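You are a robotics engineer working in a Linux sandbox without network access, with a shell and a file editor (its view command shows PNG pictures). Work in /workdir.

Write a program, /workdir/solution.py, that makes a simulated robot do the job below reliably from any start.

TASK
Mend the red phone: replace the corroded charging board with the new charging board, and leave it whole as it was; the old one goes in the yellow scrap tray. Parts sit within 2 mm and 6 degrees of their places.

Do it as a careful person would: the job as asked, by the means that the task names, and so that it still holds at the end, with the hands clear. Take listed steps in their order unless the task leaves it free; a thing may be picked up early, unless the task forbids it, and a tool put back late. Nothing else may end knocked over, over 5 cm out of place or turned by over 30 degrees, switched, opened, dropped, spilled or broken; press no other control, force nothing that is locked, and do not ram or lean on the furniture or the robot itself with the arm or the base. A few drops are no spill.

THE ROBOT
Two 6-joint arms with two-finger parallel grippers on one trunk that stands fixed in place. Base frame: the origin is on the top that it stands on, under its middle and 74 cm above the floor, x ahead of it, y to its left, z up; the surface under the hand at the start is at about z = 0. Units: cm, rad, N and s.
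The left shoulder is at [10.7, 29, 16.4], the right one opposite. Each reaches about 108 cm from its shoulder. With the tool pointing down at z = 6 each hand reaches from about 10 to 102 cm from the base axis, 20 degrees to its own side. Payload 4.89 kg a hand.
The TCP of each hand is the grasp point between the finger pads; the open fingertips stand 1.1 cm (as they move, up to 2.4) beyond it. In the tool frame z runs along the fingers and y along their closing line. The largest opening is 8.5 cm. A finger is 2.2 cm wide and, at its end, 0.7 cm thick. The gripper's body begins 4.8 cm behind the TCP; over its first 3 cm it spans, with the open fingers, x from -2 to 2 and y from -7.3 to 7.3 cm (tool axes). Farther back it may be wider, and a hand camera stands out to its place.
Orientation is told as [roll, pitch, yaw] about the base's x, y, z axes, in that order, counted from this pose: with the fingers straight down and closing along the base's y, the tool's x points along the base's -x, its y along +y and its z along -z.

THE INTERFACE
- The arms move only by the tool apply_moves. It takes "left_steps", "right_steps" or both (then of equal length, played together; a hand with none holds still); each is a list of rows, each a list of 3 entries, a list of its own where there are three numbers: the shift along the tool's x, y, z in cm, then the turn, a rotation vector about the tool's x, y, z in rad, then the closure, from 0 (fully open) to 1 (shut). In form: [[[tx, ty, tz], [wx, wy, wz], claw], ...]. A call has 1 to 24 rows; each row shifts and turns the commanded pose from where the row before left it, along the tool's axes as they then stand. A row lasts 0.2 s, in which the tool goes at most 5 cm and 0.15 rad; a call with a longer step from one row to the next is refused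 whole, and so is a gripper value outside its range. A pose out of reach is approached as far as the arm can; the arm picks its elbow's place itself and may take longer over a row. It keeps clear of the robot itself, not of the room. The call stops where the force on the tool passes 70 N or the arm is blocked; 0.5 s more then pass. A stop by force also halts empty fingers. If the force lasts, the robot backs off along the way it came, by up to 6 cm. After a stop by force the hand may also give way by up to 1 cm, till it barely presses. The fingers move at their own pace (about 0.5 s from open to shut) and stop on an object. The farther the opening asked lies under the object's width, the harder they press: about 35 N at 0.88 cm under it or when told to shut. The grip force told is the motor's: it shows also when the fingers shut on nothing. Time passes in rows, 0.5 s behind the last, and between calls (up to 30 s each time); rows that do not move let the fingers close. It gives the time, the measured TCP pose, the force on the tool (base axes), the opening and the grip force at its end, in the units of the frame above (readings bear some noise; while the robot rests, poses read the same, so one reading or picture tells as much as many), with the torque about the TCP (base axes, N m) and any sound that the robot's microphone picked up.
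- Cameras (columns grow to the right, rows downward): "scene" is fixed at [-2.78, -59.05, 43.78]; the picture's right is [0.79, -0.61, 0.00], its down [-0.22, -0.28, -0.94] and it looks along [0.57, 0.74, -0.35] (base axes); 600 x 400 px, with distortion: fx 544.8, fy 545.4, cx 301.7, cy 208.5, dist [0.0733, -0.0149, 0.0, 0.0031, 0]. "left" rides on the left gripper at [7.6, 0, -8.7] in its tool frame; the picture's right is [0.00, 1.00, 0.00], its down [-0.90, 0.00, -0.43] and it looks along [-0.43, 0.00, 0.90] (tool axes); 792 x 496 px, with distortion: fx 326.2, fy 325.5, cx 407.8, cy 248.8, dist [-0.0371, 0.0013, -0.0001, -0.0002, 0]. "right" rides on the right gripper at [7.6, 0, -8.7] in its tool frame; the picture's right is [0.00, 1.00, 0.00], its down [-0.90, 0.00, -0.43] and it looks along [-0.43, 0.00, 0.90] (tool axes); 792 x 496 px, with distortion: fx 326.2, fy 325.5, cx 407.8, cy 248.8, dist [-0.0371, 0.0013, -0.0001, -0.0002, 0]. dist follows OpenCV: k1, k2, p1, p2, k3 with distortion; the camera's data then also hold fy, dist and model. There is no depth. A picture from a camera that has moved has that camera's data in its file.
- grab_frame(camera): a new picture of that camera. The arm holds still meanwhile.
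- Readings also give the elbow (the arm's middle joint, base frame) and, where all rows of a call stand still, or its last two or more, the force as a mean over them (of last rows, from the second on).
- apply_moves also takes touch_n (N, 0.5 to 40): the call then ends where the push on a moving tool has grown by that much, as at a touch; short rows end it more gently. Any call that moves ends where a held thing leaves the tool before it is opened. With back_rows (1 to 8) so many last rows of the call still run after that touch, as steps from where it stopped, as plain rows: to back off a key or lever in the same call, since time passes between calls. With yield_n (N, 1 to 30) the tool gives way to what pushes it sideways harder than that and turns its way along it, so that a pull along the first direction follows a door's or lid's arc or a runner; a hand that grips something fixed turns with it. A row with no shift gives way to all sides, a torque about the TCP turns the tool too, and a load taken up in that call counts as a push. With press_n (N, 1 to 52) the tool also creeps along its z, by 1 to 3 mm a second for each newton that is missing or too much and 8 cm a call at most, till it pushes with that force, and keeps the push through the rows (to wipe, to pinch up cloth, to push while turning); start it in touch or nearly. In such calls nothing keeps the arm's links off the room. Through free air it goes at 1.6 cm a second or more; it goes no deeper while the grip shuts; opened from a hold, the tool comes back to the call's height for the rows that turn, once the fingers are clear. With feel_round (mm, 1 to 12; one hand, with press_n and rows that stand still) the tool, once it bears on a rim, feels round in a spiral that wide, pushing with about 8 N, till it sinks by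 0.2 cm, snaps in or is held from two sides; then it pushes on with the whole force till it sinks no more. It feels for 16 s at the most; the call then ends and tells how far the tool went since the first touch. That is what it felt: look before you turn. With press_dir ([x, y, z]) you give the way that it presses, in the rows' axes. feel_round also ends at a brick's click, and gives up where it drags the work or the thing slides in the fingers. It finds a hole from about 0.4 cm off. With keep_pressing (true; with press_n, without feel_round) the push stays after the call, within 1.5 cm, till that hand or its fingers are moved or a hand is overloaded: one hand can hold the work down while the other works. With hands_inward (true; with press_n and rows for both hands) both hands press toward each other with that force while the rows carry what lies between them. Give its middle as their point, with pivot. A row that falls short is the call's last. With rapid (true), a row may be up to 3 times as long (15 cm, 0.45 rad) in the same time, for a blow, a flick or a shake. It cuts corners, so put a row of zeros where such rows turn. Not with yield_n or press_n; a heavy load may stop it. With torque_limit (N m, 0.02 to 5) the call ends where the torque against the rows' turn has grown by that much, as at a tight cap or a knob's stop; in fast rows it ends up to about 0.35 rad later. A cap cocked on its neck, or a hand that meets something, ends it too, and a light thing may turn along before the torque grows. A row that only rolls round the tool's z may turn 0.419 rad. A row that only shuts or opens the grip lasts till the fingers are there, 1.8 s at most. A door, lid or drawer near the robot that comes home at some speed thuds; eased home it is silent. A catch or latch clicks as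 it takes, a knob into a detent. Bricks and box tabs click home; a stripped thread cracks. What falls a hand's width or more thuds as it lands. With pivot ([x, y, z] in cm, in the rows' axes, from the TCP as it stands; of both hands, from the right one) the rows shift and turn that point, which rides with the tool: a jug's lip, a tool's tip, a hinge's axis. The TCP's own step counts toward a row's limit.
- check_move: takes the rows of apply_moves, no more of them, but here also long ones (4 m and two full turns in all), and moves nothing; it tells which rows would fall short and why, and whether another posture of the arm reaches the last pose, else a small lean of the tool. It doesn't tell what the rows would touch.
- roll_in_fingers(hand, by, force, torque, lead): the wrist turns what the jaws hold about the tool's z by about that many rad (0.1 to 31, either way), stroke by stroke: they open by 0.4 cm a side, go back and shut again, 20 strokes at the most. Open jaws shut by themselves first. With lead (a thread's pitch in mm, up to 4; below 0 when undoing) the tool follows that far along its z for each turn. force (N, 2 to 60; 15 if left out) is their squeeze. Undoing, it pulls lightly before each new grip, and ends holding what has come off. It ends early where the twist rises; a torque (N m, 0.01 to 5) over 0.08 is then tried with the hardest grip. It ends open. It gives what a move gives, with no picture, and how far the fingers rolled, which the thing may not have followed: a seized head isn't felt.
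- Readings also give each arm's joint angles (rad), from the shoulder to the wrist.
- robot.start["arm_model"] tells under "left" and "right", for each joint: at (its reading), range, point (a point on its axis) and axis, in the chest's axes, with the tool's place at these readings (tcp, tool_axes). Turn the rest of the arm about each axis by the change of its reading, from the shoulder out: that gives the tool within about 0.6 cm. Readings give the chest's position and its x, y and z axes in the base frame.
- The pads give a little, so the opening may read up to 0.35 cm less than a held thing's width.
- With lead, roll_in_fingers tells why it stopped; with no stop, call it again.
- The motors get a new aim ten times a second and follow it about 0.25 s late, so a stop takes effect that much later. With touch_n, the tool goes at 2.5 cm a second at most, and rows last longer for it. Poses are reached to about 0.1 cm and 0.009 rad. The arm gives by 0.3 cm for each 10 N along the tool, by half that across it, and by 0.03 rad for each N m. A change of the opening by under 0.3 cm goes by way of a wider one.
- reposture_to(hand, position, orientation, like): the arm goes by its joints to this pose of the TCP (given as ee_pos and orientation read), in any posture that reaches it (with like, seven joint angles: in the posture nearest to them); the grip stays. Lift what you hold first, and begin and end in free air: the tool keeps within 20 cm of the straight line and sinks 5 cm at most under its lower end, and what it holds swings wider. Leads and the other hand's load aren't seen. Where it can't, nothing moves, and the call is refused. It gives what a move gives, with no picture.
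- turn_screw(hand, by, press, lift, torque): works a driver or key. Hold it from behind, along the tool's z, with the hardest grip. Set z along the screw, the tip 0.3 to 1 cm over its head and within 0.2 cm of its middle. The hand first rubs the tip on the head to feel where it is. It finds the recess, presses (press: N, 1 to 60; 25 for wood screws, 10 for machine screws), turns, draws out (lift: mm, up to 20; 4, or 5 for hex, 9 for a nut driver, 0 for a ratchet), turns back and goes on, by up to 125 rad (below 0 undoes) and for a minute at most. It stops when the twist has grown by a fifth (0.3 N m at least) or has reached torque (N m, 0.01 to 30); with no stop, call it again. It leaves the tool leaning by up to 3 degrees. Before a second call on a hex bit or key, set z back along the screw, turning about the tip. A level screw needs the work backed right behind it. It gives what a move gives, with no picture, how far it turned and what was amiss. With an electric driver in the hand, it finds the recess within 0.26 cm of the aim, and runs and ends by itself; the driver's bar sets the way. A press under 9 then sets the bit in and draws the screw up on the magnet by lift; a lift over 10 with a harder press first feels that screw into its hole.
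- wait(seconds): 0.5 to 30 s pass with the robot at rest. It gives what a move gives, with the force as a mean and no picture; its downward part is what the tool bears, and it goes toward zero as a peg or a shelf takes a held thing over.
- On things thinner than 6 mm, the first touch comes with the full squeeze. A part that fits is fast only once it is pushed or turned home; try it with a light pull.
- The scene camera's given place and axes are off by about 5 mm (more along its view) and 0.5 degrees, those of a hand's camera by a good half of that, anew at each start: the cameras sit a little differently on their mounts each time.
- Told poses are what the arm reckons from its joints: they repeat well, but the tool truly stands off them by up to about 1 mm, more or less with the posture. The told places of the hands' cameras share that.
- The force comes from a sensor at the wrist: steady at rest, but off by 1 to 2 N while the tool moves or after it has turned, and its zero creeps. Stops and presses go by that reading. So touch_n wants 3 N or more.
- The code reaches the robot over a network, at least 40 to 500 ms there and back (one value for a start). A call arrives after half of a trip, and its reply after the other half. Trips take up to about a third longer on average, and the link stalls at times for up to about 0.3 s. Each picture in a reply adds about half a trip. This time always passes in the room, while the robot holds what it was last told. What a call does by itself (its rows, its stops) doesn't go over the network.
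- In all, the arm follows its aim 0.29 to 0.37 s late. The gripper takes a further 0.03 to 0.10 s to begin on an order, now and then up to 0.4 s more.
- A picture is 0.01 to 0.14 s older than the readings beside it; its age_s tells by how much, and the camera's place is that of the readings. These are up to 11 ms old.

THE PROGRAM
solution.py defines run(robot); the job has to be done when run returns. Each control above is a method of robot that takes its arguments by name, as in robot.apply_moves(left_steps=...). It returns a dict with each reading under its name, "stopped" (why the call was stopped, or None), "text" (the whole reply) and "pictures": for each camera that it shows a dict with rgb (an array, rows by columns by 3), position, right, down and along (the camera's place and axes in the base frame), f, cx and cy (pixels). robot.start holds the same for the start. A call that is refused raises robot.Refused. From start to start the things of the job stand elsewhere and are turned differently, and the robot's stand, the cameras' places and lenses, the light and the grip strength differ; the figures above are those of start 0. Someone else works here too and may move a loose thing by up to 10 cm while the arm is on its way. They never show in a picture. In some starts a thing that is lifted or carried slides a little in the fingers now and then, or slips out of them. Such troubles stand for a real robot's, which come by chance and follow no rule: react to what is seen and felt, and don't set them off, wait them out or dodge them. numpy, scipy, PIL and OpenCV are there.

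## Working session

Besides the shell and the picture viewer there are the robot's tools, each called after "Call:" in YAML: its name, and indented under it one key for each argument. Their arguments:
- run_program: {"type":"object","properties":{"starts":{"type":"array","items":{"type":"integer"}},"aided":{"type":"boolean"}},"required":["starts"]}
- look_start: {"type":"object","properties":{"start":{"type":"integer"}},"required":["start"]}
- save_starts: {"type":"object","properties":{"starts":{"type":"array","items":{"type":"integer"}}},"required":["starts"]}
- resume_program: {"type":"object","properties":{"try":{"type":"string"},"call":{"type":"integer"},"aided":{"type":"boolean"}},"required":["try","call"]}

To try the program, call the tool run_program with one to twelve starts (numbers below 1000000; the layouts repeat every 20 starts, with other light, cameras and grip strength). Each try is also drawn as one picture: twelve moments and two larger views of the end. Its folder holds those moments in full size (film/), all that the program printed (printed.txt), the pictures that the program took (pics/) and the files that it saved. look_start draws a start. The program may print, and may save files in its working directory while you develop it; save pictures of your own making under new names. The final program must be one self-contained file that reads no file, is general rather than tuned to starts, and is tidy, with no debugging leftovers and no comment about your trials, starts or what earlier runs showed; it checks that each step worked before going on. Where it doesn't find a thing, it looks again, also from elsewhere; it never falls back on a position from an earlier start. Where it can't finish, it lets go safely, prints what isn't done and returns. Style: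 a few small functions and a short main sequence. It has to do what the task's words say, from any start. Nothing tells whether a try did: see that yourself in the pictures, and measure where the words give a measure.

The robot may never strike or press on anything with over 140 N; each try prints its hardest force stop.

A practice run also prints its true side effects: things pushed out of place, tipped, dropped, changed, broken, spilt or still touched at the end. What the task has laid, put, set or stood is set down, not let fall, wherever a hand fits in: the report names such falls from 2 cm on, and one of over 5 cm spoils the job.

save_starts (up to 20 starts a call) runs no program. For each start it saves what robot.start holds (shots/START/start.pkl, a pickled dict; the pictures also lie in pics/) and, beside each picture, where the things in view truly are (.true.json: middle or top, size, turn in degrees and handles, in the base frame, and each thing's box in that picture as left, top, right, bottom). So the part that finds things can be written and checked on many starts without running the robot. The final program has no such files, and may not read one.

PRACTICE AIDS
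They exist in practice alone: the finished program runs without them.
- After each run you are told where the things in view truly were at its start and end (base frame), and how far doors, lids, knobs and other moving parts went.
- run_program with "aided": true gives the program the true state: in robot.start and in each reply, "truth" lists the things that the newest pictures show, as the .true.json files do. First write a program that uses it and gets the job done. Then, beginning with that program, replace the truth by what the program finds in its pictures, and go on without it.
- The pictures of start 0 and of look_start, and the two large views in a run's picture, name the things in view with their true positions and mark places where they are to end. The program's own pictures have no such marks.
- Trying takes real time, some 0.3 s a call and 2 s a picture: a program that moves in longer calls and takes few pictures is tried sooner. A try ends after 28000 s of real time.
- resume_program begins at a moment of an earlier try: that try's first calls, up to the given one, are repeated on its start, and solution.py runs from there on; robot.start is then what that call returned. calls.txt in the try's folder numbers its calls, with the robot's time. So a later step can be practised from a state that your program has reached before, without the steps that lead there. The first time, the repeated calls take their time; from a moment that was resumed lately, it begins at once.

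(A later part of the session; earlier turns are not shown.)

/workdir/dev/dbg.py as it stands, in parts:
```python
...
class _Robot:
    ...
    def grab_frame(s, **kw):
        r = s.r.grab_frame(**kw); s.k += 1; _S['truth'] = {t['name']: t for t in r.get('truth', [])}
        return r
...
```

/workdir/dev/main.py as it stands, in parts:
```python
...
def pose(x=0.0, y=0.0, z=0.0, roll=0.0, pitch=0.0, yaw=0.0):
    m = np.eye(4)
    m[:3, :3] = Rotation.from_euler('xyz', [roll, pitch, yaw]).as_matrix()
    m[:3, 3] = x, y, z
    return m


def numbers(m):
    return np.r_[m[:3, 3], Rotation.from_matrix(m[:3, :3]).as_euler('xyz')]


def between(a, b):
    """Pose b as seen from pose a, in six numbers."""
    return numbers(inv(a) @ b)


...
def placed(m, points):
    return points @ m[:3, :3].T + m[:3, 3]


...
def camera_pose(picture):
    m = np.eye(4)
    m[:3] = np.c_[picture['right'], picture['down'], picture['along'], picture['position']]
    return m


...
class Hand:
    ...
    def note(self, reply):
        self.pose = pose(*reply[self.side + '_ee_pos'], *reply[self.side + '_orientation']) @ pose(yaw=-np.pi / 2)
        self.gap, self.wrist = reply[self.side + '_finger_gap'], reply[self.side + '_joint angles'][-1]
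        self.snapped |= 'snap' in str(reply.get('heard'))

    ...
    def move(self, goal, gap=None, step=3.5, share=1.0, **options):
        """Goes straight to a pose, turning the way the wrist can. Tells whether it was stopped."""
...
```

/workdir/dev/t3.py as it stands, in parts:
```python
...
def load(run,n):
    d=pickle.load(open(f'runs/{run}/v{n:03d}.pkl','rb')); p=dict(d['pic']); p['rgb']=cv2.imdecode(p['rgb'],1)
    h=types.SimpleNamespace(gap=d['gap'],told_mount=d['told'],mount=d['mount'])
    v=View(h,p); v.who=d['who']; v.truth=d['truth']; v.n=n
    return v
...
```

```bash
cd /workdir && python3 - <<'E'
import sys,pickle,glob; sys.path.insert(0,'/workdir/dev')
from main import *
np.set_printoptions(precision=3, suppress=True, linewidth=200)
for f in sorted(glob.glob('runs/00[3-5]*/*.pkl')):
    d=pickle.load(open(f,'rb'))
    r=d['read']; 
    if 'right_ee_pos' not in r: print(r.keys(), r.get('text')); break
    hp=pose(*r['right_ee_pos'],*r['right_orientation'])@pose(yaw=-np.pi/2)
    l=d['last']; hl=pose(*l['right_ee_pos'],*l['right_orientation'])@pose(yaw=-np.pi/2)
    m=inv(hp)@camera_pose(d['pic'])
    print(f[5:],numbers(hp),between(hl,hp),between(pose(0,-7.6,8.7,2.697,0,np.pi),m)[3:],camera_pose(d['pic'])[:3,3]-placed(hp,np.array([0,-7.64,8.67])))
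E
grep MOUNT runs/011*/printed.txt; cat runs/011_start1/pics/*.json | head -30; cat start0/pics/000_right.json
```

```text
dict_keys(['stopped', 'text', 'taken', 'truth']) taken
runs/011_start1/printed.txt:MOUNT [-0.082  0.039 -0.323 -0.002  0.004 -0.   ] phone [33.792  8.556  4.153  0.     0.    -0.002]
runs/011_start2/printed.txt:MOUNT [-0.041 -0.182 -0.266 -0.004  0.004  0.001] phone [38.861 18.51   4.126  0.     0.     0.001]
{"position": [40.87, 27.98, 43.38], "right": [0.0015, 1.0, -0.002], "down": [0.9024, -0.0004, 0.4308], "along": [0.4308, -0.0024, -0.9024], "f": 326.2, "cx": 407.8, "cy": 248.8, "fy": 325.5, "dist": [-0.0371, 0.0013, -0.0001, -0.0002, 0], "model": "radial", "age_s": 0.026}{"position": [46.43, -14.87, 38.82], "right": [0.0004, 1.0, -0.0013], "down": [0.9026, 0.0002, 0.4305], "along": [0.4305, -0.0015, -0.9026], "f": 326.2, "cx": 407.8, "cy": 248.8, "fy": 325.5, "dist": [-0.0371, 0.0013, -0.0001, -0.0002, 0], "model": "radial", "age_s": 0.045}{"position": [11.15, 8.29, 98.33], "right": [-0.1213, -0.9926, 0.0], "down": [-0.9668, 0.1181, -0.2265], "along": [0.2248, -0.0275, -0.974], "f": 409.8, "cx": 301.7, "cy": 208.5, "fy": 410.2, "dist": [0.0733, -0.0149, 0.0, 0.0031, 0], "model": "radial", "age_s": 0.081}{"position": [33.21, 5.02, 24.77], "right": [0.0006, 1.0, -0.0034], "down": [0.9024, 0.0009, 0.431], "along": [0.431, -0.0033, -0.9024], "f": 326.2, "cx": 407.8, "cy": 248.8, "fy": 325.5, "dist": [-0.0371, 0.0013, -0.0001, -0.0002, 0], "model": "radial", "age_s": 0.028}{"position": [24.24, 8.61, 22.2], "right": [0.0005, 1.0, -0.0019], "down": [0.902, 0.0004, 0.4319], "along": [0.4319, -0.0019, -0.902], "f": 326.2, "cx": 407.8, "cy": 248.8, "fy": 325.5, "dist": [-0.0371, 0.0013, -0.0001, -0.0002, 0], "model": "radial", "age_s": 0.048}{"position":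 [33.01, 8.52, 22.14], "right": [0.0002, 1.0, -0.0001], "down": [0.9071, -0.0001, 0.421], "along": [0.421, -0.0002, -0.9071], "f": 326.2, "cx": 407.8, "cy": 248.8, "fy": 325.5, "dist": [-0.0371, 0.0013, -0.0001, -0.0002, 0], "model": "radial", "age_s": 0.032}{"position": [26.3, 8.15, 18.85], "right": [-0.0646, 0.9979, -0.0022], "down": [0.9015, 0.0594, 0.4287], "along": [0.428, 0.0258, -0.9035], "f": 326.2, "cx": 407.8, "cy": 248.8, "fy": 325.5, "dist": [-0.0371, 0.0013, -0.0001, -0.0002, 0], "model": "radial", "age_s": 0.052}{"position": [33.83, -0.28, 17.22], "right": [-1.0, -0.0031, -0.0048], "down": [-0.0055, 0.735, 0.678], "along": [0.0014, 0.678, -0.735], "f": 326.2, "cx": 407.8, "cy": 248.8, "fy": 325.5, "dist": [-0.0371, 0.0013, -0.0001, -0.0002, 0], "model": "radial", "age_s": 0.03}{"position": [39.87, 4.82, 18.76], "right": [-0.6278, -0.7784, 0.0012], "down": [-0.7011, 0.566, 0.4337], "along": [-0.3383, 0.2715, -0.9011], "f": 326.2, "cx": 407.8, "cy": 248.8, "fy": 325.5, "dist": [-0.0371, 0.0013, -0.0001, -0.0002, 0], "model": "radial", "age_s": 0.032}{"position": [33.85, 3.0, 17.83], "right": [-1.0, 0.0065, -0.0], "down": [0.0059, 0.9032, 0.429], "along": [0.0029, 0.429, -0.9032], "f": 326.2, "cx": 407.8, "cy": 248.8, "fy": 325.5, "dist": [-0.0371, 0.0013, -0.0001, -0.0002, 0], "model": "radial", "age_s": 0.025}{"position": [33.61, 8.87, 40.46], "right": [-1.0, 0.0046, -0.0002], "down": [0.004, 0.9034, 0.4289], "along": [0.0021, 0.4289, -0.9034], "f": 326.2, "cx": 407.8, "cy": 248.8, "fy": 325.5, "dist": [-0.0371, 0.0013, -0.0001, -0.0002, 0], "model": "radial", "age_s": 0.04}{"position": [33.83, 1.21, 17.45], "right": [-1.0, 0.0048, 0.0004], "down": [0.0045, 0.9032, 0.4293], "along": [0.0017, 0.4293, -0.9032], "f": 326.2, "cx": 407.8, "cy": 248.8, "fy": 325.5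, "dist": [-0.0371, 0.0013, -0.0001, -0.0002, 0], "model": "radial", "age_s": 0.043}{"position": [33.74, 1.37, 15.39], "right": [-1.0, 0.0048, 0.0001], "down": [0.0043, 0.9033, 0.4291], "along": [0.002, 0.4291, -0.9033], "f": 326.2, "cx": 407.8, "cy": 248.8, "fy": 325.5, "dist": [-0.0371, 0.0013, -0.0001, -0.0002, 0], "model": "radial", "age_s": 0.023}{"position": [33.85, 9.13, 40.46], "right": [-1.0, 0.0048, 0.0001], "down": [0.0045, 0.9029, 0.4299], "along": [0.002, 0.4299, -0.9029], "f": 326.2, "cx": 407.8, "cy": 248.8, "fy": 325.5, "dist": [-0.0371, 0.0013, -0.0001, -0.0002, 0], "model": "radial", "age_s": 0.031}{"position": [33.76, 1.39, 15.44], "right": [-1.0, -0.0038, 0.0007], "down": [-0.0031, 0.9035, 0.4285], "along": [-0.0022, 0.4285, -0.9035], "f": 326.2, "cx": 407.8, "cy": 248.8, "fy": 325.5, "dist": [-0.0371, 0.0013, -0.0001, -0.0002, 0], "model": "radial", "age_s": 0.043}{"position": [33.78, 1.43, 13.46], "right": [-1.0, -0.0043, 0.0001], "down": [-0.0038, 0.9034, 0.4287], "along": [-0.0019, 0.4287, -0.9035], "f": 326.2, "cx": 407.8, "cy": 248.8, "fy": 325.5, "dist": [-0.0371, 0.0013, -0.0001, -0.0002, 0], "model": "radial", "age_s": 0.025}{"position": [33.64, 3.97, 40.34], "right": [-1.0, 0.0059, 0.0008], "down": [0.0057, 0.9019, 0.432], "along": [0.0019, 0.432, -0.9019], "f": 326.2, "cx": 407.8, "cy": 248.8, "fy": 325.5, "dist": [-0.0371, 0.0013, -0.0001, -0.0002, 0], "model": "radial", "age_s": 0.033}{"position": [33.72, -3.56, 15.96], "right": [-1.0, 0.006, 0.001], "down": [0.0059, 0.9017, 0.4323], "along": [0.0017, 0.4323, -0.9018], "f": 326.2, "cx": 407.8, "cy": 248.8, "fy": 325.5, "dist": [-0.0371, 0.0013, -0.0001, -0.0002, 0], "model": "radial", "age_s": 0.045}{"position": [33.75, -3.49, 13.97], "right": [-1.0, 0.007, -0.0019], "down": [0.0055, 0.9035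, 0.4286], "along": [0.0047, 0.4285, -0.9035], "f": 326.2, "cx": 407.8, "cy": 248.8, "fy": 325.5, "dist": [-0.0371, 0.0013, -0.0001, -0.0002, 0], "model": "radial", "age_s": 0.038}{"position": [33.75, 14.84, 40.44], "right": [-1.0, 0.0066, -0.0008], "down": [0.0057, 0.9034, 0.4288], "along": [0.0035, 0.4288, -0.9034], "f": 326.2, "cx": 407.8, "cy": 248.8, "fy": 325.5, "dist": [-0.0371, 0.0013, -0.0001, -0.0002, 0], "model": "radial", "age_s": 0.031}{"position": [33.79, 7.11, 15.74], "right": [-1.0, 0.0064, -0.0004], "down": [0.0057, 0.9032, 0.4293], "along": [0.0031, 0.4293, -0.9032], "f": 326.2, "cx": 407.8, "cy": 248.8, "fy": 325.5, "dist": [-0.0371, 0.0013, -0.0001, -0.0002, 0], "model": "radial", "age_s": 0.033}{"position": [33.56, 7.06, 13.86], "right": [-1.0, 0.0068, -0.0006], "down": [0.0059, 0.9031, 0.4293], "along": [0.0034, 0.4293, -0.9031], "f": 326.2, "cx": 407.8, "cy": 248.8, "fy": 325.5, "dist": [-0.0371, 0.0013, -0.0001, -0.0002, 0], "model": "radial", "age_s": 0.03}{"position": [33.76, 9.07, 40.53], "right": [-1.0, -0.0009, 0.0002], "down": [-0.0008, 0.9034, 0.4288], "along": [-0.0006, 0.4288, -0.9034], "f": 326.2, "cx": 407.8, "cy": 248.8, "fy": 325.5, "dist": [-0.0371, 0.0013, -0.0001, -0.0002, 0], "model": "radial", "age_s": 0.039}{"position": [33.78, 6.11, 16.36], "right": [-1.0, 0.0074, 0.0025], "down": [0.0078, 0.904, 0.4276], "along": [0.0009, 0.4276, -0.904], "f": 326.2, "cx": 407.8, "cy": 248.8, "fy": 325.5, "dist": [-0.0371, 0.0013, -0.0001, -0.0002, 0], "model": "radial", "age_s": 0.038}{"position": [33.61, 6.19, 14.32], "right": [-1.0, 0.0072, 0.002], "down": [0.0074, 0.9003, 0.4353], "along": [0.0014, 0.4353, -0.9003], "f": 326.2, "cx": 407.8, "cy": 248.8, "fy": 325.5, "dist": [-0.0371, 0.0013, -0.0001, -0.0002, 0], "model": "radial", "age_s":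 0.031}{"position": [33.56, -16.01, 24.41], "right": [-1.0, -0.001, -0.0018], "down": [-0.0016, 0.9042, 0.4271], "along": [0.0012, 0.4271, -0.9042], "f": 326.2, "cx": 407.8, "cy": 248.8, "fy": 325.5, "dist": [-0.0371, 0.0013, -0.0001, -0.0002, 0], "model": "radial", "age_s": 0.034}{"position": [35.16, -22.71, 21.0], "right": [-1.0, -0.0012, -0.0002], "down": [-0.0011, 0.9046, 0.4263], "along": [-0.0004, 0.4263, -0.9046], "f": 326.2, "cx": 407.8, "cy": 248.8, "fy": 325.5, "dist": [-0.0371, 0.0013, -0.0001, -0.0002, 0], "model": "radial", "age_s": 0.044}{"position": [35.13, -14.44, 21.1], "right": [-1.0, -0.001, -0.0012], "down": [-0.0015, 0.9063, 0.4225], "along": [0.0006, 0.4225, -0.9063], "f": 326.2, "cx": 407.8, "cy": 248.8, "fy": 325.5, "dist": [-0.0371, 0.0013, -0.0001, -0.0002, 0], "model": "radial", "age_s": 0.038}{"position": [33.83, 7.07, 15.47], "right": [-1.0, 0.0076, 0.0066], "down": [0.0098, 0.9022, 0.4312], "along": [-0.0027, 0.4312, -0.9022], "f": 326.2, "cx": 407.8, "cy": 248.8, "fy": 325.5, "dist": [-0.0371, 0.0013, -0.0001, -0.0002, 0], "model": "radial", "age_s": 0.05}{"position": [33.51, 7.1, 13.59], "right": [-0.9999, 0.0165, -0.0029], "down": [0.0137, 0.9015, 0.4326], "along": [0.0098, 0.4325, -0.9015], "f": 326.2, "cx": 407.8, "cy": 248.8, "fy": 325.5, "dist": [-0.0371, 0.0013, -0.0001, -0.0002, 0], "model": "radial", "age_s": 0.03}{"position": [34.24, -16.06, 24.54], "right": [-0.9959, -0.0909, 0.0015], "down": [-0.0813, 0.8991, 0.43], "along": [-0.0404, 0.4282, -0.9028], "f": 326.2, "cx": 407.8, "cy": 248.8, "fy": 325.5, "dist": [-0.0371, 0.0013, -0.0001, -0.0002, 0], "model": "radial", "age_s": 0.053}{"position": [34.43, -18.87, 38.4], "right": [-0.9959, -0.0909, 0.0018], "down": [-0.0812, 0.8984, 0.4317], "along": [-0.0409, 0.4297, -0.902], "f":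 326.2, "cx": 407.8, "cy": 248.8, "fy": 325.5, "dist": [-0.0371, 0.0013, -0.0001, -0.0002, 0], "model": "radial", "age_s": 0.033}{"position": [34.41, -38.85, 38.54], "right": [-0.9959, -0.0911, 0.002], "down": [-0.0813, 0.8977, 0.4331], "along": [-0.0412, 0.4312, -0.9014], "f": 326.2, "cx": 407.8, "cy": 248.8, "fy": 325.5, "dist": [-0.0371, 0.0013, -0.0001, -0.0002, 0], "model": "radial", "age_s": 0.027}{"position": [23.55, -22.46, 18.26], "right": [-0.996, -0.0897, 0.0031], "down": [-0.0801, 0.9046, 0.4186], "along": [-0.0404, 0.4167, -0.9081], "f": 326.2, "cx": 407.8, "cy": 248.8, "fy": 325.5, "dist": [-0.0371, 0.0013, -0.0001, -0.0002, 0], "model": "radial", "age_s": 0.044}{"position": [22.87, -15.27, 18.17], "right": [-0.996, -0.0894, -0.001], "down": [-0.0811, 0.8983, 0.4321], "along": [-0.0377, 0.4304, -0.9019], "f": 326.2, "cx": 407.8, "cy": 248.8, "fy": 325.5, "dist": [-0.0371, 0.0013, -0.0001, -0.0002, 0], "model": "radial", "age_s": 0.047}{"position": [22.92, -22.0, 15.34], "right": [-1.0, 0.0008, 0.0024], "down": [0.0018, 0.9014, 0.4329], "along": [-0.0019, 0.4329, -0.9014], "f": 326.2, "cx": 407.8, "cy": 248.8, "fy": 325.5, "dist": [-0.0371, 0.0013, -0.0001, -0.0002, 0], "model": "radial", "age_s": 0.047}{"position": [22.85, -22.01, 12.3], "right": [-1.0, 0.0004, 0.0043], "down": [0.0022, 0.9026, 0.4303], "along": [-0.0038, 0.4303, -0.9026], "f": 326.2, "cx": 407.8, "cy": 248.8, "fy": 325.5, "dist": [-0.0371, 0.0013, -0.0001, -0.0002, 0], "model": "radial", "age_s": 0.022}{"position": [33.64, 7.17, 15.2], "right": [-1.0, 0.0089, 0.0052], "down": [0.0103, 0.903, 0.4294], "along": [-0.0008, 0.4294, -0.9032], "f": 326.2, "cx": 407.8, "cy": 248.8, "fy": 325.5, "dist": [-0.0371, 0.0013, -0.0001, -0.0002, 0], "model": "radial", "age_s": 0.053}{"position": [33.62, 7.12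, 16.06], "right": [-0.9999, 0.0145, 0.0024], "down": [0.0142, 0.9044, 0.4264], "along": [0.004, 0.4264, -0.9046], "f": 326.2, "cx": 407.8, "cy": 248.8, "fy": 325.5, "dist": [-0.0371, 0.0013, -0.0001, -0.0002, 0], "model": "radial", "age_s": 0.05}{"position": [42.13, 8.85, 15.86], "right": [-1.0, 0.0042, 0.0023], "down": [0.0048, 0.9052, 0.425], "along": [-0.0002, 0.425, -0.9052], "f": 326.2, "cx": 407.8, "cy": 248.8, "fy": 325.5, "dist": [-0.0371, 0.0013, -0.0001, -0.0002, 0], "model": "radial", "age_s": 0.046}{"position": [42.21, 8.84, 12.34], "right": [-1.0, -0.0049, 0.0018], "down": [-0.0037, 0.9049, 0.4255], "along": [-0.0036, 0.4255, -0.9049], "f": 326.2, "cx": 407.8, "cy": 248.8, "fy": 325.5, "dist": [-0.0371, 0.0013, -0.0001, -0.0002, 0], "model": "radial", "age_s": 0.046}{"position": [33.66, 6.23, 16.0], "right": [-1.0, 0.0044, 0.0001], "down": [0.004, 0.9041, 0.4274], "along": [0.0018, 0.4274, -0.9041], "f": 326.2, "cx": 407.8, "cy": 248.8, "fy": 325.5, "dist": [-0.0371, 0.0013, -0.0001, -0.0002, 0], "model": "radial", "age_s": 0.028}{"position": [33.61, 6.15, 16.54], "right": [-1.0, 0.0067, -0.0003], "down": [0.0059, 0.9028, 0.43], "along": [0.0031, 0.43, -0.9028], "f": 326.2, "cx": 407.8, "cy": 248.8, "fy": 325.5, "dist": [-0.0371, 0.0013, -0.0001, -0.0002, 0], "model": "radial", "age_s": 0.028}{"position": [23.21, 8.04, 15.27], "right": [-1.0, -0.0013, 0.0062], "down": [0.0016, 0.9029, 0.4297], "along": [-0.0061, 0.4297, -0.9029], "f": 326.2, "cx": 407.8, "cy": 248.8, "fy": 325.5, "dist": [-0.0371, 0.0013, -0.0001, -0.0002, 0], "model": "radial", "age_s": 0.033}{"position": [23.12, 7.97, 11.53], "right": [-1.0, 0.0058, -0.002], "down": [0.0044, 0.9035, 0.4285], "along": [0.0042, 0.4285, -0.9035], "f": 326.2, "cx": 407.8, "cy": 248.8, "fy": 325.5, "dist": [-0.0371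, 0.0013, -0.0001, -0.0002, 0], "model": "radial", "age_s": 0.05}{"position": [33.62, 7.1, 15.23], "right": [-0.9999, 0.0144, 0.0016], "down": [0.0137, 0.9035, 0.4285], "along": [0.0047, 0.4285, -0.9036], "f": 326.2, "cx": 407.8, "cy": 248.8, "fy": 325.5, "dist": [-0.0371, 0.0013, -0.0001, -0.0002, 0], "model": "radial", "age_s": 0.045}{"position": [33.43, 7.17, 16.53], "right": [-0.9999, 0.0137, -0.0064], "down": [0.0096, 0.9042, 0.4269], "along": [0.0116, 0.4268, -0.9043], "f": 326.2, "cx": 407.8, "cy": 248.8, "fy": 325.5, "dist": [-0.0371, 0.0013, -0.0001, -0.0002, 0], "model": "radial", "age_s": 0.022}{"position": [43.45, -3.53, 15.52], "right": [-1.0, 0.0047, 0.0021], "down": [0.0051, 0.9031, 0.4295], "along": [0.0002, 0.4295, -0.9031], "f": 326.2, "cx": 407.8, "cy": 248.8, "fy": 325.5, "dist": [-0.0371, 0.0013, -0.0001, -0.0002, 0], "model": "radial", "age_s": 0.039}{"position": [43.37, -3.45, 11.67], "right": [-1.0, 0.0046, 0.0018], "down": [0.005, 0.9037, 0.4281], "along": [0.0004, 0.4281, -0.9037], "f": 326.2, "cx": 407.8, "cy": 248.8, "fy": 325.5, "dist": [-0.0371, 0.0013, -0.0001, -0.0002, 0], "model": "radial", "age_s": 0.03}{"position": [33.85, -3.49, 15.43], "right": [-1.0, 0.0046, 0.0015], "down": [0.0047, 0.9035, 0.4286], "along": [0.0006, 0.4286, -0.9035], "f": 326.2, "cx": 407.8, "cy": 248.8, "fy": 325.5, "dist": [-0.0371, 0.0013, -0.0001, -0.0002, 0], "model": "radial", "age_s": 0.029}{"position": [33.94, -3.24, 15.75], "right": [-1.0, -0.004, 0.0051], "down": [-0.0016, 0.9152, 0.4031], "along": [-0.0062, 0.4031, -0.9152], "f": 326.2, "cx": 407.8, "cy": 248.8, "fy": 325.5, "dist": [-0.0371, 0.0013, -0.0001, -0.0002, 0], "model": "radial", "age_s": 0.033}{"position": [33.79, -3.3, 15.61], "right": [-1.0, 0.0035, -0.0032], "down": [0.0019, 0.909, 0.4169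], "along": [0.0043, 0.4169, -0.909], "f": 326.2, "cx": 407.8, "cy": 248.8, "fy": 325.5, "dist": [-0.0371, 0.0013, -0.0001, -0.0002, 0], "model": "radial", "age_s": 0.025}{"position": [33.75, -3.2, 15.72], "right": [-1.0, 0.0026, -0.0028], "down": [0.0013, 0.9166, 0.3999], "along": [0.0036, 0.3999, -0.9166], "f": 326.2, "cx": 407.8, "cy": 248.8, "fy": 325.5, "dist": [-0.0371, 0.0013, -0.0001, -0.0002, 0], "model": "radial", "age_s": 0.027}{"position": [33.83, -3.19, 15.77], "right": [-1.0, 0.0023, -0.0028], "down": [0.001, 0.9166, 0.3997], "along": [0.0035, 0.3997, -0.9166], "f": 326.2, "cx": 407.8, "cy": 248.8, "fy": 325.5, "dist": [-0.0371, 0.0013, -0.0001, -0.0002, 0], "model": "radial", "age_< truncated 2992 characters >s": 0.021}{"position": [33.53, 3.3, 17.94], "right": [-1.0, 0.0029, -0.0003], "down": [0.0025, 0.9048, 0.4258], "along": [0.0016, 0.4258, -0.9048], "f": 326.2, "cx": 407.8, "cy": 248.8, "fy": 325.5, "dist": [-0.0371, 0.0013, -0.0001, -0.0002, 0], "model": "radial", "age_s": 0.029}{"position": [33.55, -3.61, 15.88], "right": [-1.0, 0.0036, -0.0003], "down": [0.0032, 0.8995, 0.4368], "along": [0.0019, 0.4368, -0.8995], "f": 326.2, "cx": 407.8, "cy": 248.8, "fy": 325.5, "dist": [-0.0371, 0.0013, -0.0001, -0.0002, 0], "model": "radial", "age_s": 0.027}{"position": [33.58, -3.55, 14.0], "right": [-1.0, 0.0036, -0.0013], "down": [0.0026, 0.9001, 0.4355], "along": [0.0027, 0.4355, -0.9001], "f": 326.2, "cx": 407.8, "cy": 248.8, "fy": 325.5, "dist": [-0.0371, 0.0013, -0.0001, -0.0002, 0], "model": "radial", "age_s": 0.039}{"position": [33.74, -3.63, 15.38], "right": [-1.0, 0.0033, -0.0003], "down": [0.003, 0.9004, 0.435], "along": [0.0018, 0.435, -0.9004], "f": 326.2, "cx": 407.8, "cy": 248.8, "fy": 325.5, "dist": [-0.0371, 0.0013, -0.0001, -0.0002, 0], "model":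 "radial", "age_s": 0.053}{"position": [33.78, -3.48, 15.48], "right": [-1.0, -0.0024, -0.0053], "down": [-0.0044, 0.9048, 0.4258], "along": [0.0039, 0.4258, -0.9048], "f": 326.2, "cx": 407.8, "cy": 248.8, "fy": 325.5, "dist": [-0.0371, 0.0013, -0.0001, -0.0002, 0], "model": "radial", "age_s": 0.043}{"position": [33.93, -3.27, 15.63], "right": [-1.0, -0.0035, 0.0047], "down": [-0.0013, 0.9087, 0.4174], "along": [-0.0057, 0.4174, -0.9087], "f": 326.2, "cx": 407.8, "cy": 248.8, "fy": 325.5, "dist": [-0.0371, 0.0013, -0.0001, -0.0002, 0], "model": "radial", "age_s": 0.026}{"position": [33.82, -3.4, 15.54], "right": [-1.0, -0.0035, -0.0047], "down": [-0.0052, 0.9091, 0.4165], "along": [0.0028, 0.4166, -0.9091], "f": 326.2, "cx": 407.8, "cy": 248.8, "fy": 325.5, "dist": [-0.0371, 0.0013, -0.0001, -0.0002, 0], "model": "radial", "age_s": 0.052}{"position": [33.93, -3.38, 15.54], "right": [-1.0, -0.0036, -0.0041], "down": [-0.005, 0.9091, 0.4166], "along": [0.0023, 0.4166, -0.9091], "f": 326.2, "cx": 407.8, "cy": 248.8, "fy": 325.5, "dist": [-0.0371, 0.0013, -0.0001, -0.0002, 0], "model": "radial", "age_s": 0.043}{"position": [33.81, -3.4, 15.65], "right": [-1.0, -0.0046, 0.0022], "down": [-0.0033, 0.9087, 0.4174], "along": [-0.0039, 0.4174, -0.9087], "f": 326.2, "cx": 407.8, "cy": 248.8, "fy": 325.5, "dist": [-0.0371, 0.0013, -0.0001, -0.0002, 0], "model": "radial", "age_s": 0.024}{"position": [33.77, -3.23, 15.52], "right": [-1.0, 0.0028, -0.0013], "down": [0.0019, 0.9061, 0.423], "along": [0.0023, 0.423, -0.9061], "f": 326.2, "cx": 407.8, "cy": 248.8, "fy": 325.5, "dist": [-0.0371, 0.0013, -0.0001, -0.0002, 0], "model": "radial", "age_s": 0.046}{"position": [33.85, -3.45, 15.55], "right": [-1.0, 0.0027, -0.0002], "down": [0.0023, 0.9097, 0.4153], "along": [0.0013, 0.4153, -0.9097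], "f": 326.2, "cx": 407.8, "cy": 248.8, "fy": 325.5, "dist": [-0.0371, 0.0013, -0.0001, -0.0002, 0], "model": "radial", "age_s": 0.035}{"position": [33.72, -3.42, 15.44], "right": [-1.0, 0.0024, -0.0009], "down": [0.0018, 0.9061, 0.4231], "along": [0.0019, 0.4231, -0.9061], "f": 326.2, "cx": 407.8, "cy": 248.8, "fy": 325.5, "dist": [-0.0371, 0.0013, -0.0001, -0.0002, 0], "model": "radial", "age_s": 0.033}{"position": [33.87, -3.32, 15.64], "right": [-1.0, -0.0061, -0.0005], "down": [-0.0057, 0.9096, 0.4154], "along": [-0.0021, 0.4154, -0.9096], "f": 326.2, "cx": 407.8, "cy": 248.8, "fy": 325.5, "dist": [-0.0371, 0.0013, -0.0001, -0.0002, 0], "model": "radial", "age_s": 0.026}{"position": [33.8, -3.3, 15.58], "right": [-1.0, 0.0028, -0.0035], "down": [0.001, 0.9083, 0.4182], "along": [0.0043, 0.4182, -0.9083], "f": 326.2, "cx": 407.8, "cy": 248.8, "fy": 325.5, "dist": [-0.0371, 0.0013, -0.0001, -0.0002, 0], "model": "radial", "age_s": 0.049}{"position": [33.79, -3.48, 15.56], "right": [-1.0, 0.003, -0.002], "down": [0.002, 0.9059, 0.4235], "along": [0.003, 0.4235, -0.9059], "f": 326.2, "cx": 407.8, "cy": 248.8, "fy": 325.5, "dist": [-0.0371, 0.0013, -0.0001, -0.0002, 0], "model": "radial", "age_s": 0.027}{"position": [33.91, -3.37, 15.49], "right": [-1.0, 0.003, -0.0018], "down": [0.0018, 0.9059, 0.4234], "along": [0.0028, 0.4234, -0.9059], "f": 326.2, "cx": 407.8, "cy": 248.8, "fy": 325.5, "dist": [-0.0371, 0.0013, -0.0001, -0.0002, 0], "model": "radial", "age_s": 0.022}{"position": [33.69, -3.53, 15.36], "right": [-1.0, 0.0026, -0.004], "down": [0.0007, 0.8992, 0.4376], "along": [0.0047, 0.4376, -0.8992], "f": 326.2, "cx": 407.8, "cy": 248.8, "fy": 325.5, "dist": [-0.0371, 0.0013, -0.0001, -0.0002, 0], "model": "radial", "age_s": 0.029}{"position": [33.87, -3.26, 15.43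], "right": [-1.0, -0.0058, -0.0019], "down": [-0.006, 0.903, 0.4296], "along": [-0.0008, 0.4296, -0.903], "f": 326.2, "cx": 407.8, "cy": 248.8, "fy": 325.5, "dist": [-0.0371, 0.0013, -0.0001, -0.0002, 0], "model": "radial", "age_s": 0.022}{"position": [33.82, -3.49, 15.54], "right": [-1.0, 0.0055, -0.0012], "down": [0.0045, 0.9076, 0.4196], "along": [0.0034, 0.4196, -0.9077], "f": 326.2, "cx": 407.8, "cy": 248.8, "fy": 325.5, "dist": [-0.0371, 0.0013, -0.0001, -0.0002, 0], "model": "radial", "age_s": 0.032}{"position": [33.73, -3.39, 15.6], "right": [-1.0, 0.005, -0.0015], "down": [0.004, 0.9076, 0.4197], "along": [0.0034, 0.4197, -0.9076], "f": 326.2, "cx": 407.8, "cy": 248.8, "fy": 325.5, "dist": [-0.0371, 0.0013, -0.0001, -0.0002, 0], "model": "radial", "age_s": 0.044}{"position": [33.73, -3.36, 15.52], "right": [-1.0, -0.0028, -0.0078], "down": [-0.0058, 0.908, 0.4188], "along": [0.006, 0.4188, -0.908], "f": 326.2, "cx": 407.8, "cy": 248.8, "fy": 325.5, "dist": [-0.0371, 0.0013, -0.0001, -0.0002, 0], "model": "radial", "age_s": 0.034}{"position": [33.78, -3.28, 15.57], "right": [-1.0, 0.0062, 0.0004], "down": [0.0058, 0.9077, 0.4196], "along": [0.0023, 0.4196, -0.9077], "f": 326.2, "cx": 407.8, "cy": 248.8, "fy": 325.5, "dist": [-0.0371, 0.0013, -0.0001, -0.0002, 0], "model": "radial", "age_s": 0.034}{"position": [33.75, -3.53, 15.46], "right": [-1.0, -0.0008, -0.0064], "down": [-0.0035, 0.9044, 0.4267], "along": [0.0054, 0.4267, -0.9044], "f": 326.2, "cx": 407.8, "cy": 248.8, "fy": 325.5, "dist": [-0.0371, 0.0013, -0.0001, -0.0002, 0], "model": "radial", "age_s": 0.053}{"position": [33.91, -3.39, 15.56], "right": [-1.0, 0.008, 0.0033], "down": [0.0086, 0.9073, 0.4204], "along": [0.0003, 0.4205, -0.9074], "f": 326.2, "cx": 407.8, "cy": 248.8, "fy": 325.5, "dist": [-0.0371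, 0.0013, -0.0001, -0.0002, 0], "model": "radial", "age_s": 0.044}{"position": [33.76, -3.46, 16.54], "right": [-1.0, -0.0003, -0.0029], "down": [-0.0016, 0.9041, 0.4275], "along": [0.0025, 0.4275, -0.9041], "f": 326.2, "cx": 407.8, "cy": 248.8, "fy": 325.5, "dist": [-0.0371, 0.0013, -0.0001, -0.0002, 0], "model": "radial", "age_s": 0.05}{"position": [33.5, -0.77, 24.43], "right": [-1.0, -0.0009, -0.0033], "down": [-0.0022, 0.9042, 0.4271], "along": [0.0027, 0.4271, -0.9042], "f": 326.2, "cx": 407.8, "cy": 248.8, "fy": 325.5, "dist": [-0.0371, 0.0013, -0.0001, -0.0002, 0], "model": "radial", "age_s": 0.054}{"position": [33.63, -3.74, 17.9], "right": [-1.0, -0.0005, 0.0065], "down": [0.0023, 0.9033, 0.4291], "along": [-0.0061, 0.4291, -0.9032], "f": 326.2, "cx": 407.8, "cy": 248.8, "fy": 325.5, "dist": [-0.0371, 0.0013, -0.0001, -0.0002, 0], "model": "radial", "age_s": 0.021}{"position": [33.51, 3.19, 17.87], "right": [-1.0, -0.0002, -0.0046], "down": [-0.0023, 0.9023, 0.4311], "along": [0.004, 0.4311, -0.9023], "f": 326.2, "cx": 407.8, "cy": 248.8, "fy": 325.5, "dist": [-0.0371, 0.0013, -0.0001, -0.0002, 0], "model": "radial", "age_s": 0.031}{"position": [33.57, -3.5, 15.93], "right": [-1.0, 0.0088, 0.0042], "down": [0.0098, 0.9008, 0.4342], "along": [-0.0, 0.4342, -0.9008], "f": 326.2, "cx": 407.8, "cy": 248.8, "fy": 325.5, "dist": [-0.0371, 0.0013, -0.0001, -0.0002, 0], "model": "radial", "age_s": 0.033}{"position": [33.72, -3.5, 14.06], "right": [-1.0, 0.0002, 0.0057], "down": [0.0027, 0.9021, 0.4314], "along": [-0.0051, 0.4314, -0.9021], "f": 326.2, "cx": 407.8, "cy": 248.8, "fy": 325.5, "dist": [-0.0371, 0.0013, -0.0001, -0.0002, 0], "model": "radial", "age_s": 0.027}{"position": [33.83, -3.51, 15.38], "right": [-1.0, 0.0004, -0.0022], "down": [-0.0006, 0.9026, 0.4305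], "along": [0.0021, 0.4305, -0.9026], "f": 326.2, "cx": 407.8, "cy": 248.8, "fy": 325.5, "dist": [-0.0371, 0.0013, -0.0001, -0.0002, 0], "model": "radial", "age_s": 0.029}{"position": [33.8, -3.31, 15.55], "right": [-0.9999, -0.0075, -0.0062], "down": [-0.0095, 0.9112, 0.412], "along": [0.0025, 0.412, -0.9111], "f": 326.2, "cx": 407.8, "cy": 248.8, "fy": 325.5, "dist": [-0.0371, 0.0013, -0.0001, -0.0002, 0], "model": "radial", "age_s": 0.038}{"position": [33.84, -3.16, 15.67], "right": [-1.0, -0.0073, -0.0058], "down": [-0.009, 0.9113, 0.4116], "along": [0.0022, 0.4116, -0.9114], "f": 326.2, "cx": 407.8, "cy": 248.8, "fy": 325.5, "dist": [-0.0371, 0.0013, -0.0001, -0.0002, 0], "model": "radial", "age_s": 0.052}{"position": [33.81, -3.45, 15.5], "right": [-0.9999, -0.0074, -0.0069], "down": [-0.0096, 0.9078, 0.4195], "along": [0.0032, 0.4195, -0.9077], "f": 326.2, "cx": 407.8, "cy": 248.8, "fy": 325.5, "dist": [-0.0371, 0.0013, -0.0001, -0.0002, 0], "model": "radial", "age_s": 0.032}{"position": [33.93, -3.24, 15.59], "right": [-1.0, -0.0061, -0.0037], "down": [-0.007, 0.9114, 0.4116], "along": [0.0009, 0.4115, -0.9114], "f": 326.2, "cx": 407.8, "cy": 248.8, "fy": 325.5, "dist": [-0.0371, 0.0013, -0.0001, -0.0002, 0], "model": "radial", "age_s": 0.031}{"position": [33.85, -3.45, 16.55], "right": [-1.0, 0.0003, 0.0009], "down": [0.0007, 0.9037, 0.4282], "along": [-0.0007, 0.4282, -0.9037], "f": 326.2, "cx": 407.8, "cy": 248.8, "fy": 325.5, "dist": [-0.0371, 0.0013, -0.0001, -0.0002, 0], "model": "radial", "age_s": 0.048}{"position": [42.85, 17.04, 15.15], "right": [-1.0, 0.0002, 0.0014], "down": [0.0008, 0.9041, 0.4273], "along": [-0.0012, 0.4273, -0.9041], "f": 326.2, "cx": 407.8, "cy": 248.8, "fy": 325.5, "dist": [-0.0371, 0.0013, -0.0001, -0.0002, 0], "model": "radial",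 "age_s": 0.05}{"position": [42.69, 17.06, 11.61], "right": [-1.0, 0.0086, 0.0003], "down": [0.0079, 0.9034, 0.4288], "along": [0.0035, 0.4287, -0.9035], "f": 326.2, "cx": 407.8, "cy": 248.8, "fy": 325.5, "dist": [-0.0371, 0.0013, -0.0001, -0.0002, 0], "model": "radial", "age_s": 0.021}{"position": [33.86, 1.41, 15.22], "right": [-1.0, 0.0009, -0.0024], "down": [-0.0003, 0.9026, 0.4306], "along": [0.0025, 0.4306, -0.9026], "f": 326.2, "cx": 407.8, "cy": 248.8, "fy": 325.5, "dist": [-0.0371, 0.0013, -0.0001, -0.0002, 0], "model": "radial", "age_s": 0.044}{"position": [33.76, 1.6, 15.32], "right": [-1.0, 0.0083, -0.0048], "down": [0.0055, 0.9053, 0.4247], "along": [0.0079, 0.4247, -0.9053], "f": 326.2, "cx": 407.8, "cy": 248.8, "fy": 325.5, "dist": [-0.0371, 0.0013, -0.0001, -0.0002, 0], "model": "radial", "age_s": 0.034}{"position": [33.86, 1.67, 15.33], "right": [-1.0, 0.001, -0.0028], "down": [-0.0003, 0.9045, 0.4264], "along": [0.0031, 0.4264, -0.9045], "f": 326.2, "cx": 407.8, "cy": 248.8, "fy": 325.5, "dist": [-0.0371, 0.0013, -0.0001, -0.0002, 0], "model": "radial", "age_s": 0.046}{"position": [33.82, 1.48, 15.33], "right": [-1.0, 0.0009, -0.0028], "down": [-0.0004, 0.9046, 0.4262], "along": [0.003, 0.4262, -0.9046], "f": 326.2, "cx": 407.8, "cy": 248.8, "fy": 325.5, "dist": [-0.0371, 0.0013, -0.0001, -0.0002, 0], "model": "radial", "age_s": 0.025}{"position": [33.95, 1.56, 15.33], "right": [-1.0, 0.0023, -0.0007], "down": [0.0017, 0.9046, 0.4264], "along": [0.0016, 0.4264, -0.9046], "f": 326.2, "cx": 407.8, "cy": 248.8, "fy": 325.5, "dist": [-0.0371, 0.0013, -0.0001, -0.0002, 0], "model": "radial", "age_s": 0.045}{"position": [33.73, 1.53, 15.38], "right": [-1.0, 0.0021, -0.0006], "down": [0.0017, 0.9046, 0.4264], "along": [0.0014, 0.4264, -0.9046], "f": 326.2, "cx":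 407.8, "cy": 248.8, "fy": 325.5, "dist": [-0.0371, 0.0013, -0.0001, -0.0002, 0], "model": "radial", "age_s": 0.033}{"position": [33.75, 1.74, 15.31], "right": [-1.0, 0.0024, -0.0006], "down": [0.0019, 0.9046, 0.4263], "along": [0.0016, 0.4263, -0.9046], "f": 326.2, "cx": 407.8, "cy": 248.8, "fy": 325.5, "dist": [-0.0371, 0.0013, -0.0001, -0.0002, 0], "model": "radial", "age_s": 0.042}{"position": [33.84, 1.43, 15.39], "right": [-1.0, 0.0023, -0.0007], "down": [0.0018, 0.9045, 0.4267], "along": [0.0017, 0.4267, -0.9045], "f": 326.2, "cx": 407.8, "cy": 248.8, "fy": 325.5, "dist": [-0.0371, 0.0013, -0.0001, -0.0002, 0], "model": "radial", "age_s": 0.041}{"position": [33.78, 1.58, 15.36], "right": [-1.0, 0.0023, -0.0008], "down": [0.0017, 0.9047, 0.4261], "along": [0.0017, 0.4261, -0.9047], "f": 326.2, "cx": 407.8, "cy": 248.8, "fy": 325.5, "dist": [-0.0371, 0.0013, -0.0001, -0.0002, 0], "model": "radial", "age_s": 0.048}{"position": [33.86, 1.65, 15.3], "right": [-1.0, 0.0023, -0.0008], "down": [0.0016, 0.9044, 0.4267], "along": [0.0017, 0.4267, -0.9044], "f": 326.2, "cx": 407.8, "cy": 248.8, "fy": 325.5, "dist": [-0.0371, 0.0013, -0.0001, -0.0002, 0], "model": "radial", "age_s": 0.042}{"position": [33.75, 1.65, 15.34], "right": [-1.0, 0.004, -0.0012], "down": [0.0031, 0.9056, 0.4243], "along": [0.0027, 0.4243, -0.9056], "f": 326.2, "cx": 407.8, "cy": 248.8, "fy": 325.5, "dist": [-0.0371, 0.0013, -0.0001, -0.0002, 0], "model": "radial", "age_s": 0.046}{"position": [33.88, 1.49, 16.24], "right": [-1.0, -0.0034, 0.0021], "down": [-0.0022, 0.905, 0.4255], "along": [-0.0033, 0.4255, -0.905], "f": 326.2, "cx": 407.8, "cy": 248.8, "fy": 325.5, "dist": [-0.0371, 0.0013, -0.0001, -0.0002, 0], "model": "radial", "age_s": 0.022}{"position": [33.67, 21.68, 15.8], "right": [-1.0, 0.006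, 0.0011], "down": [0.0059, 0.9035, 0.4286], "along": [0.0016, 0.4286, -0.9035], "f": 326.2, "cx": 407.8, "cy": 248.8, "fy": 325.5, "dist": [-0.0371, 0.0013, -0.0001, -0.0002, 0], "model": "radial", "age_s": 0.029}{"position": [33.82, 21.73, 13.71], "right": [-0.9999, 0.0136, 0.0036], "down": [0.0138, 0.903, 0.4295], "along": [0.0026, 0.4295, -0.9031], "f": 326.2, "cx": 407.8, "cy": 248.8, "fy": 325.5, "dist": [-0.0371, 0.0013, -0.0001, -0.0002, 0], "model": "radial", "age_s": 0.049}{"position": [33.87, 1.45, 17.29], "right": [-1.0, -0.0028, 0.0009], "down": [-0.0022, 0.9022, 0.4313], "along": [-0.002, 0.4313, -0.9022], "f": 326.2, "cx": 407.8, "cy": 248.8, "fy": 325.5, "dist": [-0.0371, 0.0013, -0.0001, -0.0002, 0], "model": "radial", "age_s": 0.044}{"position": [33.73, 1.33, 17.6], "right": [-1.0, -0.002, -0.0076], "down": [-0.0051, 0.9004, 0.435], "along": [0.0059, 0.4351, -0.9004], "f": 326.2, "cx": 407.8, "cy": 248.8, "fy": 325.5, "dist": [-0.0371, 0.0013, -0.0001, -0.0002, 0], "model": "radial", "age_s": 0.052}{"position": [47.85, -8.73, 44.23], "right": [0.0003, 1.0, -0.0004], "down": [0.9027, -0.0001, 0.4302], "along": [0.4302, -0.0005, -0.9027], "f": 326.2, "cx": 407.8, "cy": 248.8, "fy": 325.5, "dist": [-0.0371, 0.0013, -0.0001, -0.0002, 0], "model": "radial", "age_s": 0.055}
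```

```bash
cd /workdir && cat > dev/e10.py <<'E'
def run(robot):
    np.set_printoptions(precision=3, suppress=True, linewidth=200)
    hand = Hand(robot, 'right'); NOM=pose(0,-7.64,8.67,2.697,0,np.pi)
    def d():
        p=robot.grab_frame(camera='right')['pictures']['right']; c=camera_pose(p); m=hand.pose@NOM
        return np.r_[c[:3,3]-m[:3,3], Rotation.from_matrix(c[:3,:3]@m[:3,:3].T).as_rotvec()]
    for g in (pose(36,5,25),pose(36,5,9),pose(36,11,9),pose(36,11,8.5),pose(36,5,25),pose(36,11,9,yaw=-1.5),pose(36,11,9,yaw=1),pose(36,11,9,roll=0.3),pose(28,-15,9),pose(40,35,9)):
        hand.move(g); p0=hand.pose; d0=d()
        hand.note(robot.wait(seconds=0.5)); p1=hand.pose; d1=d()
        hand.note(robot.wait(seconds=0.5)); p2=hand.pose
        print(numbers(g),'\n   d0',d0,'d1',d1,'\n   moved',between(p0,p1),between(p1,p2))
E
cat dev/main.py dev/e10.py > solution.py
```

```text
(no output)
```

Call:
run_program:
  starts: [2]
  aided: true

```text
start 2: the program ran to its end; ended at 69 s after 50 calls; force stops 0; side effects: none; picture: runs/013_start2/film.png
truly, at the start (base frame, cm): new charging board middle [27.8, -4.5, 1.7], turned -90.0 degrees; red back shell middle [38.8, 18.5, 3.9], turned -90.0 degrees; fix scrap top [43.8, -11.5, 1.2], turned -90.0 degrees; yellow scrap tray middle [43.8, -11.5, 1.9], turned -90.0 degrees; phone repair leaflet middle [64.0, 18.5, 13.3], turned -90.0 degrees
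truly, at the end (base frame, cm): new charging board middle [27.8, -4.5, 1.7], turned -90.0 degrees; red back shell middle [38.8, 18.5, 3.9], turned -90.0 degrees; clamped phone middle [38.8, 18.5, 2.3], turned -90.0 degrees; green repair board middle [36.8, 18.5, 0.8], turned -90.0 degrees; phone repair leaflet middle [64.0, 18.5, 13.3], turned -90.0 degrees
[36.  5. 25.  0.  0.  0.] 
   d0 [ 0.046  0.013 -0.015  0.001 -0.001 -0.001] d1 [ 0.051  0.04   0.01  -0.002 -0.001  0.001] 
   moved [ 0.02  -0.02  -0.01   0.002  0.    -0.002] [-0.01 -0.    0.    0.    0.   -0.  ]
[36.  5.  9.  0.  0.  0.] 
   d0 [-0.002  0.033 -0.035  0.001 -0.004 -0.001] d1 [ 0.051  0.05  -0.02  -0.001 -0.002  0.001] 
   moved [-0.01  -0.     0.01   0.002 -0.002 -0.002] [ 0.  0.  0.  0.  0. -0.]
[36. 11.  9.  0.  0.  0.] 
   d0 [ 0.031  0.015 -0.03   0.002 -0.001  0.001] d1 [ 0.051  0.04   0.    -0.002 -0.002  0.001] 
   moved [-0.01  -0.     0.     0.004  0.    -0.   ] [-0.  0.  0.  0.  0. -0.]
[36.  11.   8.5  0.   0.   0. ] 
   d0 [-0.003  0.06   0.02  -0.001 -0.003 -0.001] d1 [-0.003  0.06   0.01  -0.001 -0.002 -0.001] 
   moved [-0.    0.    0.01  0.    0.    0.  ] [ 0.  0. -0.  0.  0.  0.]
[36.  5. 25.  0.  0.  0.] 
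   d0 [ 0.035  0.097 -0.005 -0.003 -0.002 -0.001] d1 [ 0.037  0.08   0.    -0.001 -0.003 -0.001] 
   moved [ 0.     0.01  -0.03  -0.002  0.001 -0.   ] [-0.  0.  0.  0.  0.  0.]
[36.  11.   9.   0.   0.  -1.5] 
   d0 [ 0.05   0.046 -0.025 -0.001 -0.002 -0.   ] d1 [ 0.05   0.056  0.005 -0.001 -0.002  0.   ] 
   moved [ 0.02  -0.001 -0.02  -0.     0.    -0.   ] [-0.  0.  0. -0.  0. -0.]
[36. 11.  9.  0.  0.  1.] 
   d0 [ 0.009  0.035  0.01  -0.001 -0.001  0.   ] d1 [-0.005  0.044  0.025 -0.002 -0.003 -0.   ] 
   moved [ 0.     0.     0.     0.002 -0.     0.   ] [ 0.  0.  0.  0.  0. -0.]
[36.  11.   9.   0.3  0.   0. ] 
   d0 [ 0.053  0.043  0.006 -0.001 -0.002  0.   ] d1 [ 0.023  0.043 -0.004 -0.001 -0.002 -0.001] 
   moved [0.01  0.003 0.01  0.    0.001 0.002] [ 0.  0.  0. -0.  0. -0.]
[ 28. -15.   9.   0.   0.   0.] 
   d0 [ 0.04   0.087  0.035 -0.005 -0.001 -0.001] d1 [ 0.031  0.081  0.012 -0.002 -0.003 -0.   ] 
   moved [ 0.01  -0.01   0.    -0.003  0.002 -0.001] [0. 0. 0. 0. 0. 0.]
[40. 35.  9.  0.  0.  0.] 
   d0 [ 0.053  0.057 -0.028  0.002 -0.003 -0.001] d1 [ 0.021  0.083  0.005 -0.001 -0.003 -0.   ] 
   moved [ 0.03  -0.    -0.01   0.003  0.    -0.001] [ 0.    0.01  0.    0.    0.   -0.  ]
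```

```bash
cd /workdir && cat > dev/e11.py <<'E'
def run(robot):
    import pickle
    hand = Hand(robot, 'right'); out=[]; rng=np.random.default_rng(1)
    gs=[pose(38.8,18.5,9)@pose(*rng.normal(0,0.7,3)) for _ in range(8)]+[pose(38.8,19,22)@pose(*rng.normal(0,0.7,3)) for _ in range(6)]
    gs+=[pose(38.8,18.5,4.16)@s for s in (pose(0, 0, 6, yaw=-1.5), pose(0, 1, 7, roll=0.3), pose(0, 1, 6, yaw=0.9), pose(0, 2, 5))]
    for g in gs:
        hand.move(g); p0=hand.pose; a=robot.grab_frame(camera='right')['pictures']['right']
        hand.note(robot.wait(seconds=0.5)); p1=hand.pose; b=robot.grab_frame(camera='right')['pictures']['right']
        out.append((p0,a,p1,b))
    pickle.dump((hand.told_mount,out),open('d.pkl','wb'))
E
cat dev/main.py dev/e11.py > solution.py
```

```text
(no output)
```

Call:
run_program:
  starts: [2]
  aided: true

```text
start 2: the program ran to its end; ended at 79 s after 72 calls; force stops 0; side effects: none; picture: runs/014_start2/film.png
truly, at the start (base frame, cm): new charging board middle [27.8, -4.5, 1.7], turned -90.0 degrees; red back shell middle [38.8, 18.5, 3.9], turned -90.0 degrees; fix scrap top [43.8, -11.5, 1.2], turned -90.0 degrees; yellow scrap tray middle [43.8, -11.5, 1.9], turned -90.0 degrees; phone repair leaflet middle [64.0, 18.5, 13.3], turned -90.0 degrees
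truly, at the end (base frame, cm): new charging board middle [27.8, -4.5, 1.7], turned -90.0 degrees; red back shell middle [38.8, 18.5, 3.9], turned -90.0 degrees; fix scrap top [43.8, -11.5, 1.2], turned -90.0 degrees; clamped phone middle [38.8, 18.5, 2.3], turned -90.0 degrees; green repair board middle [36.8, 18.5, 0.8], turned -90.0 degrees; phone repair leaflet middle [64.0, 18.5, 13.3], turned -90.0 degrees; yellow scrap tray middle [43.8, -11.5, 1.9], turned -90.0 degrees
```

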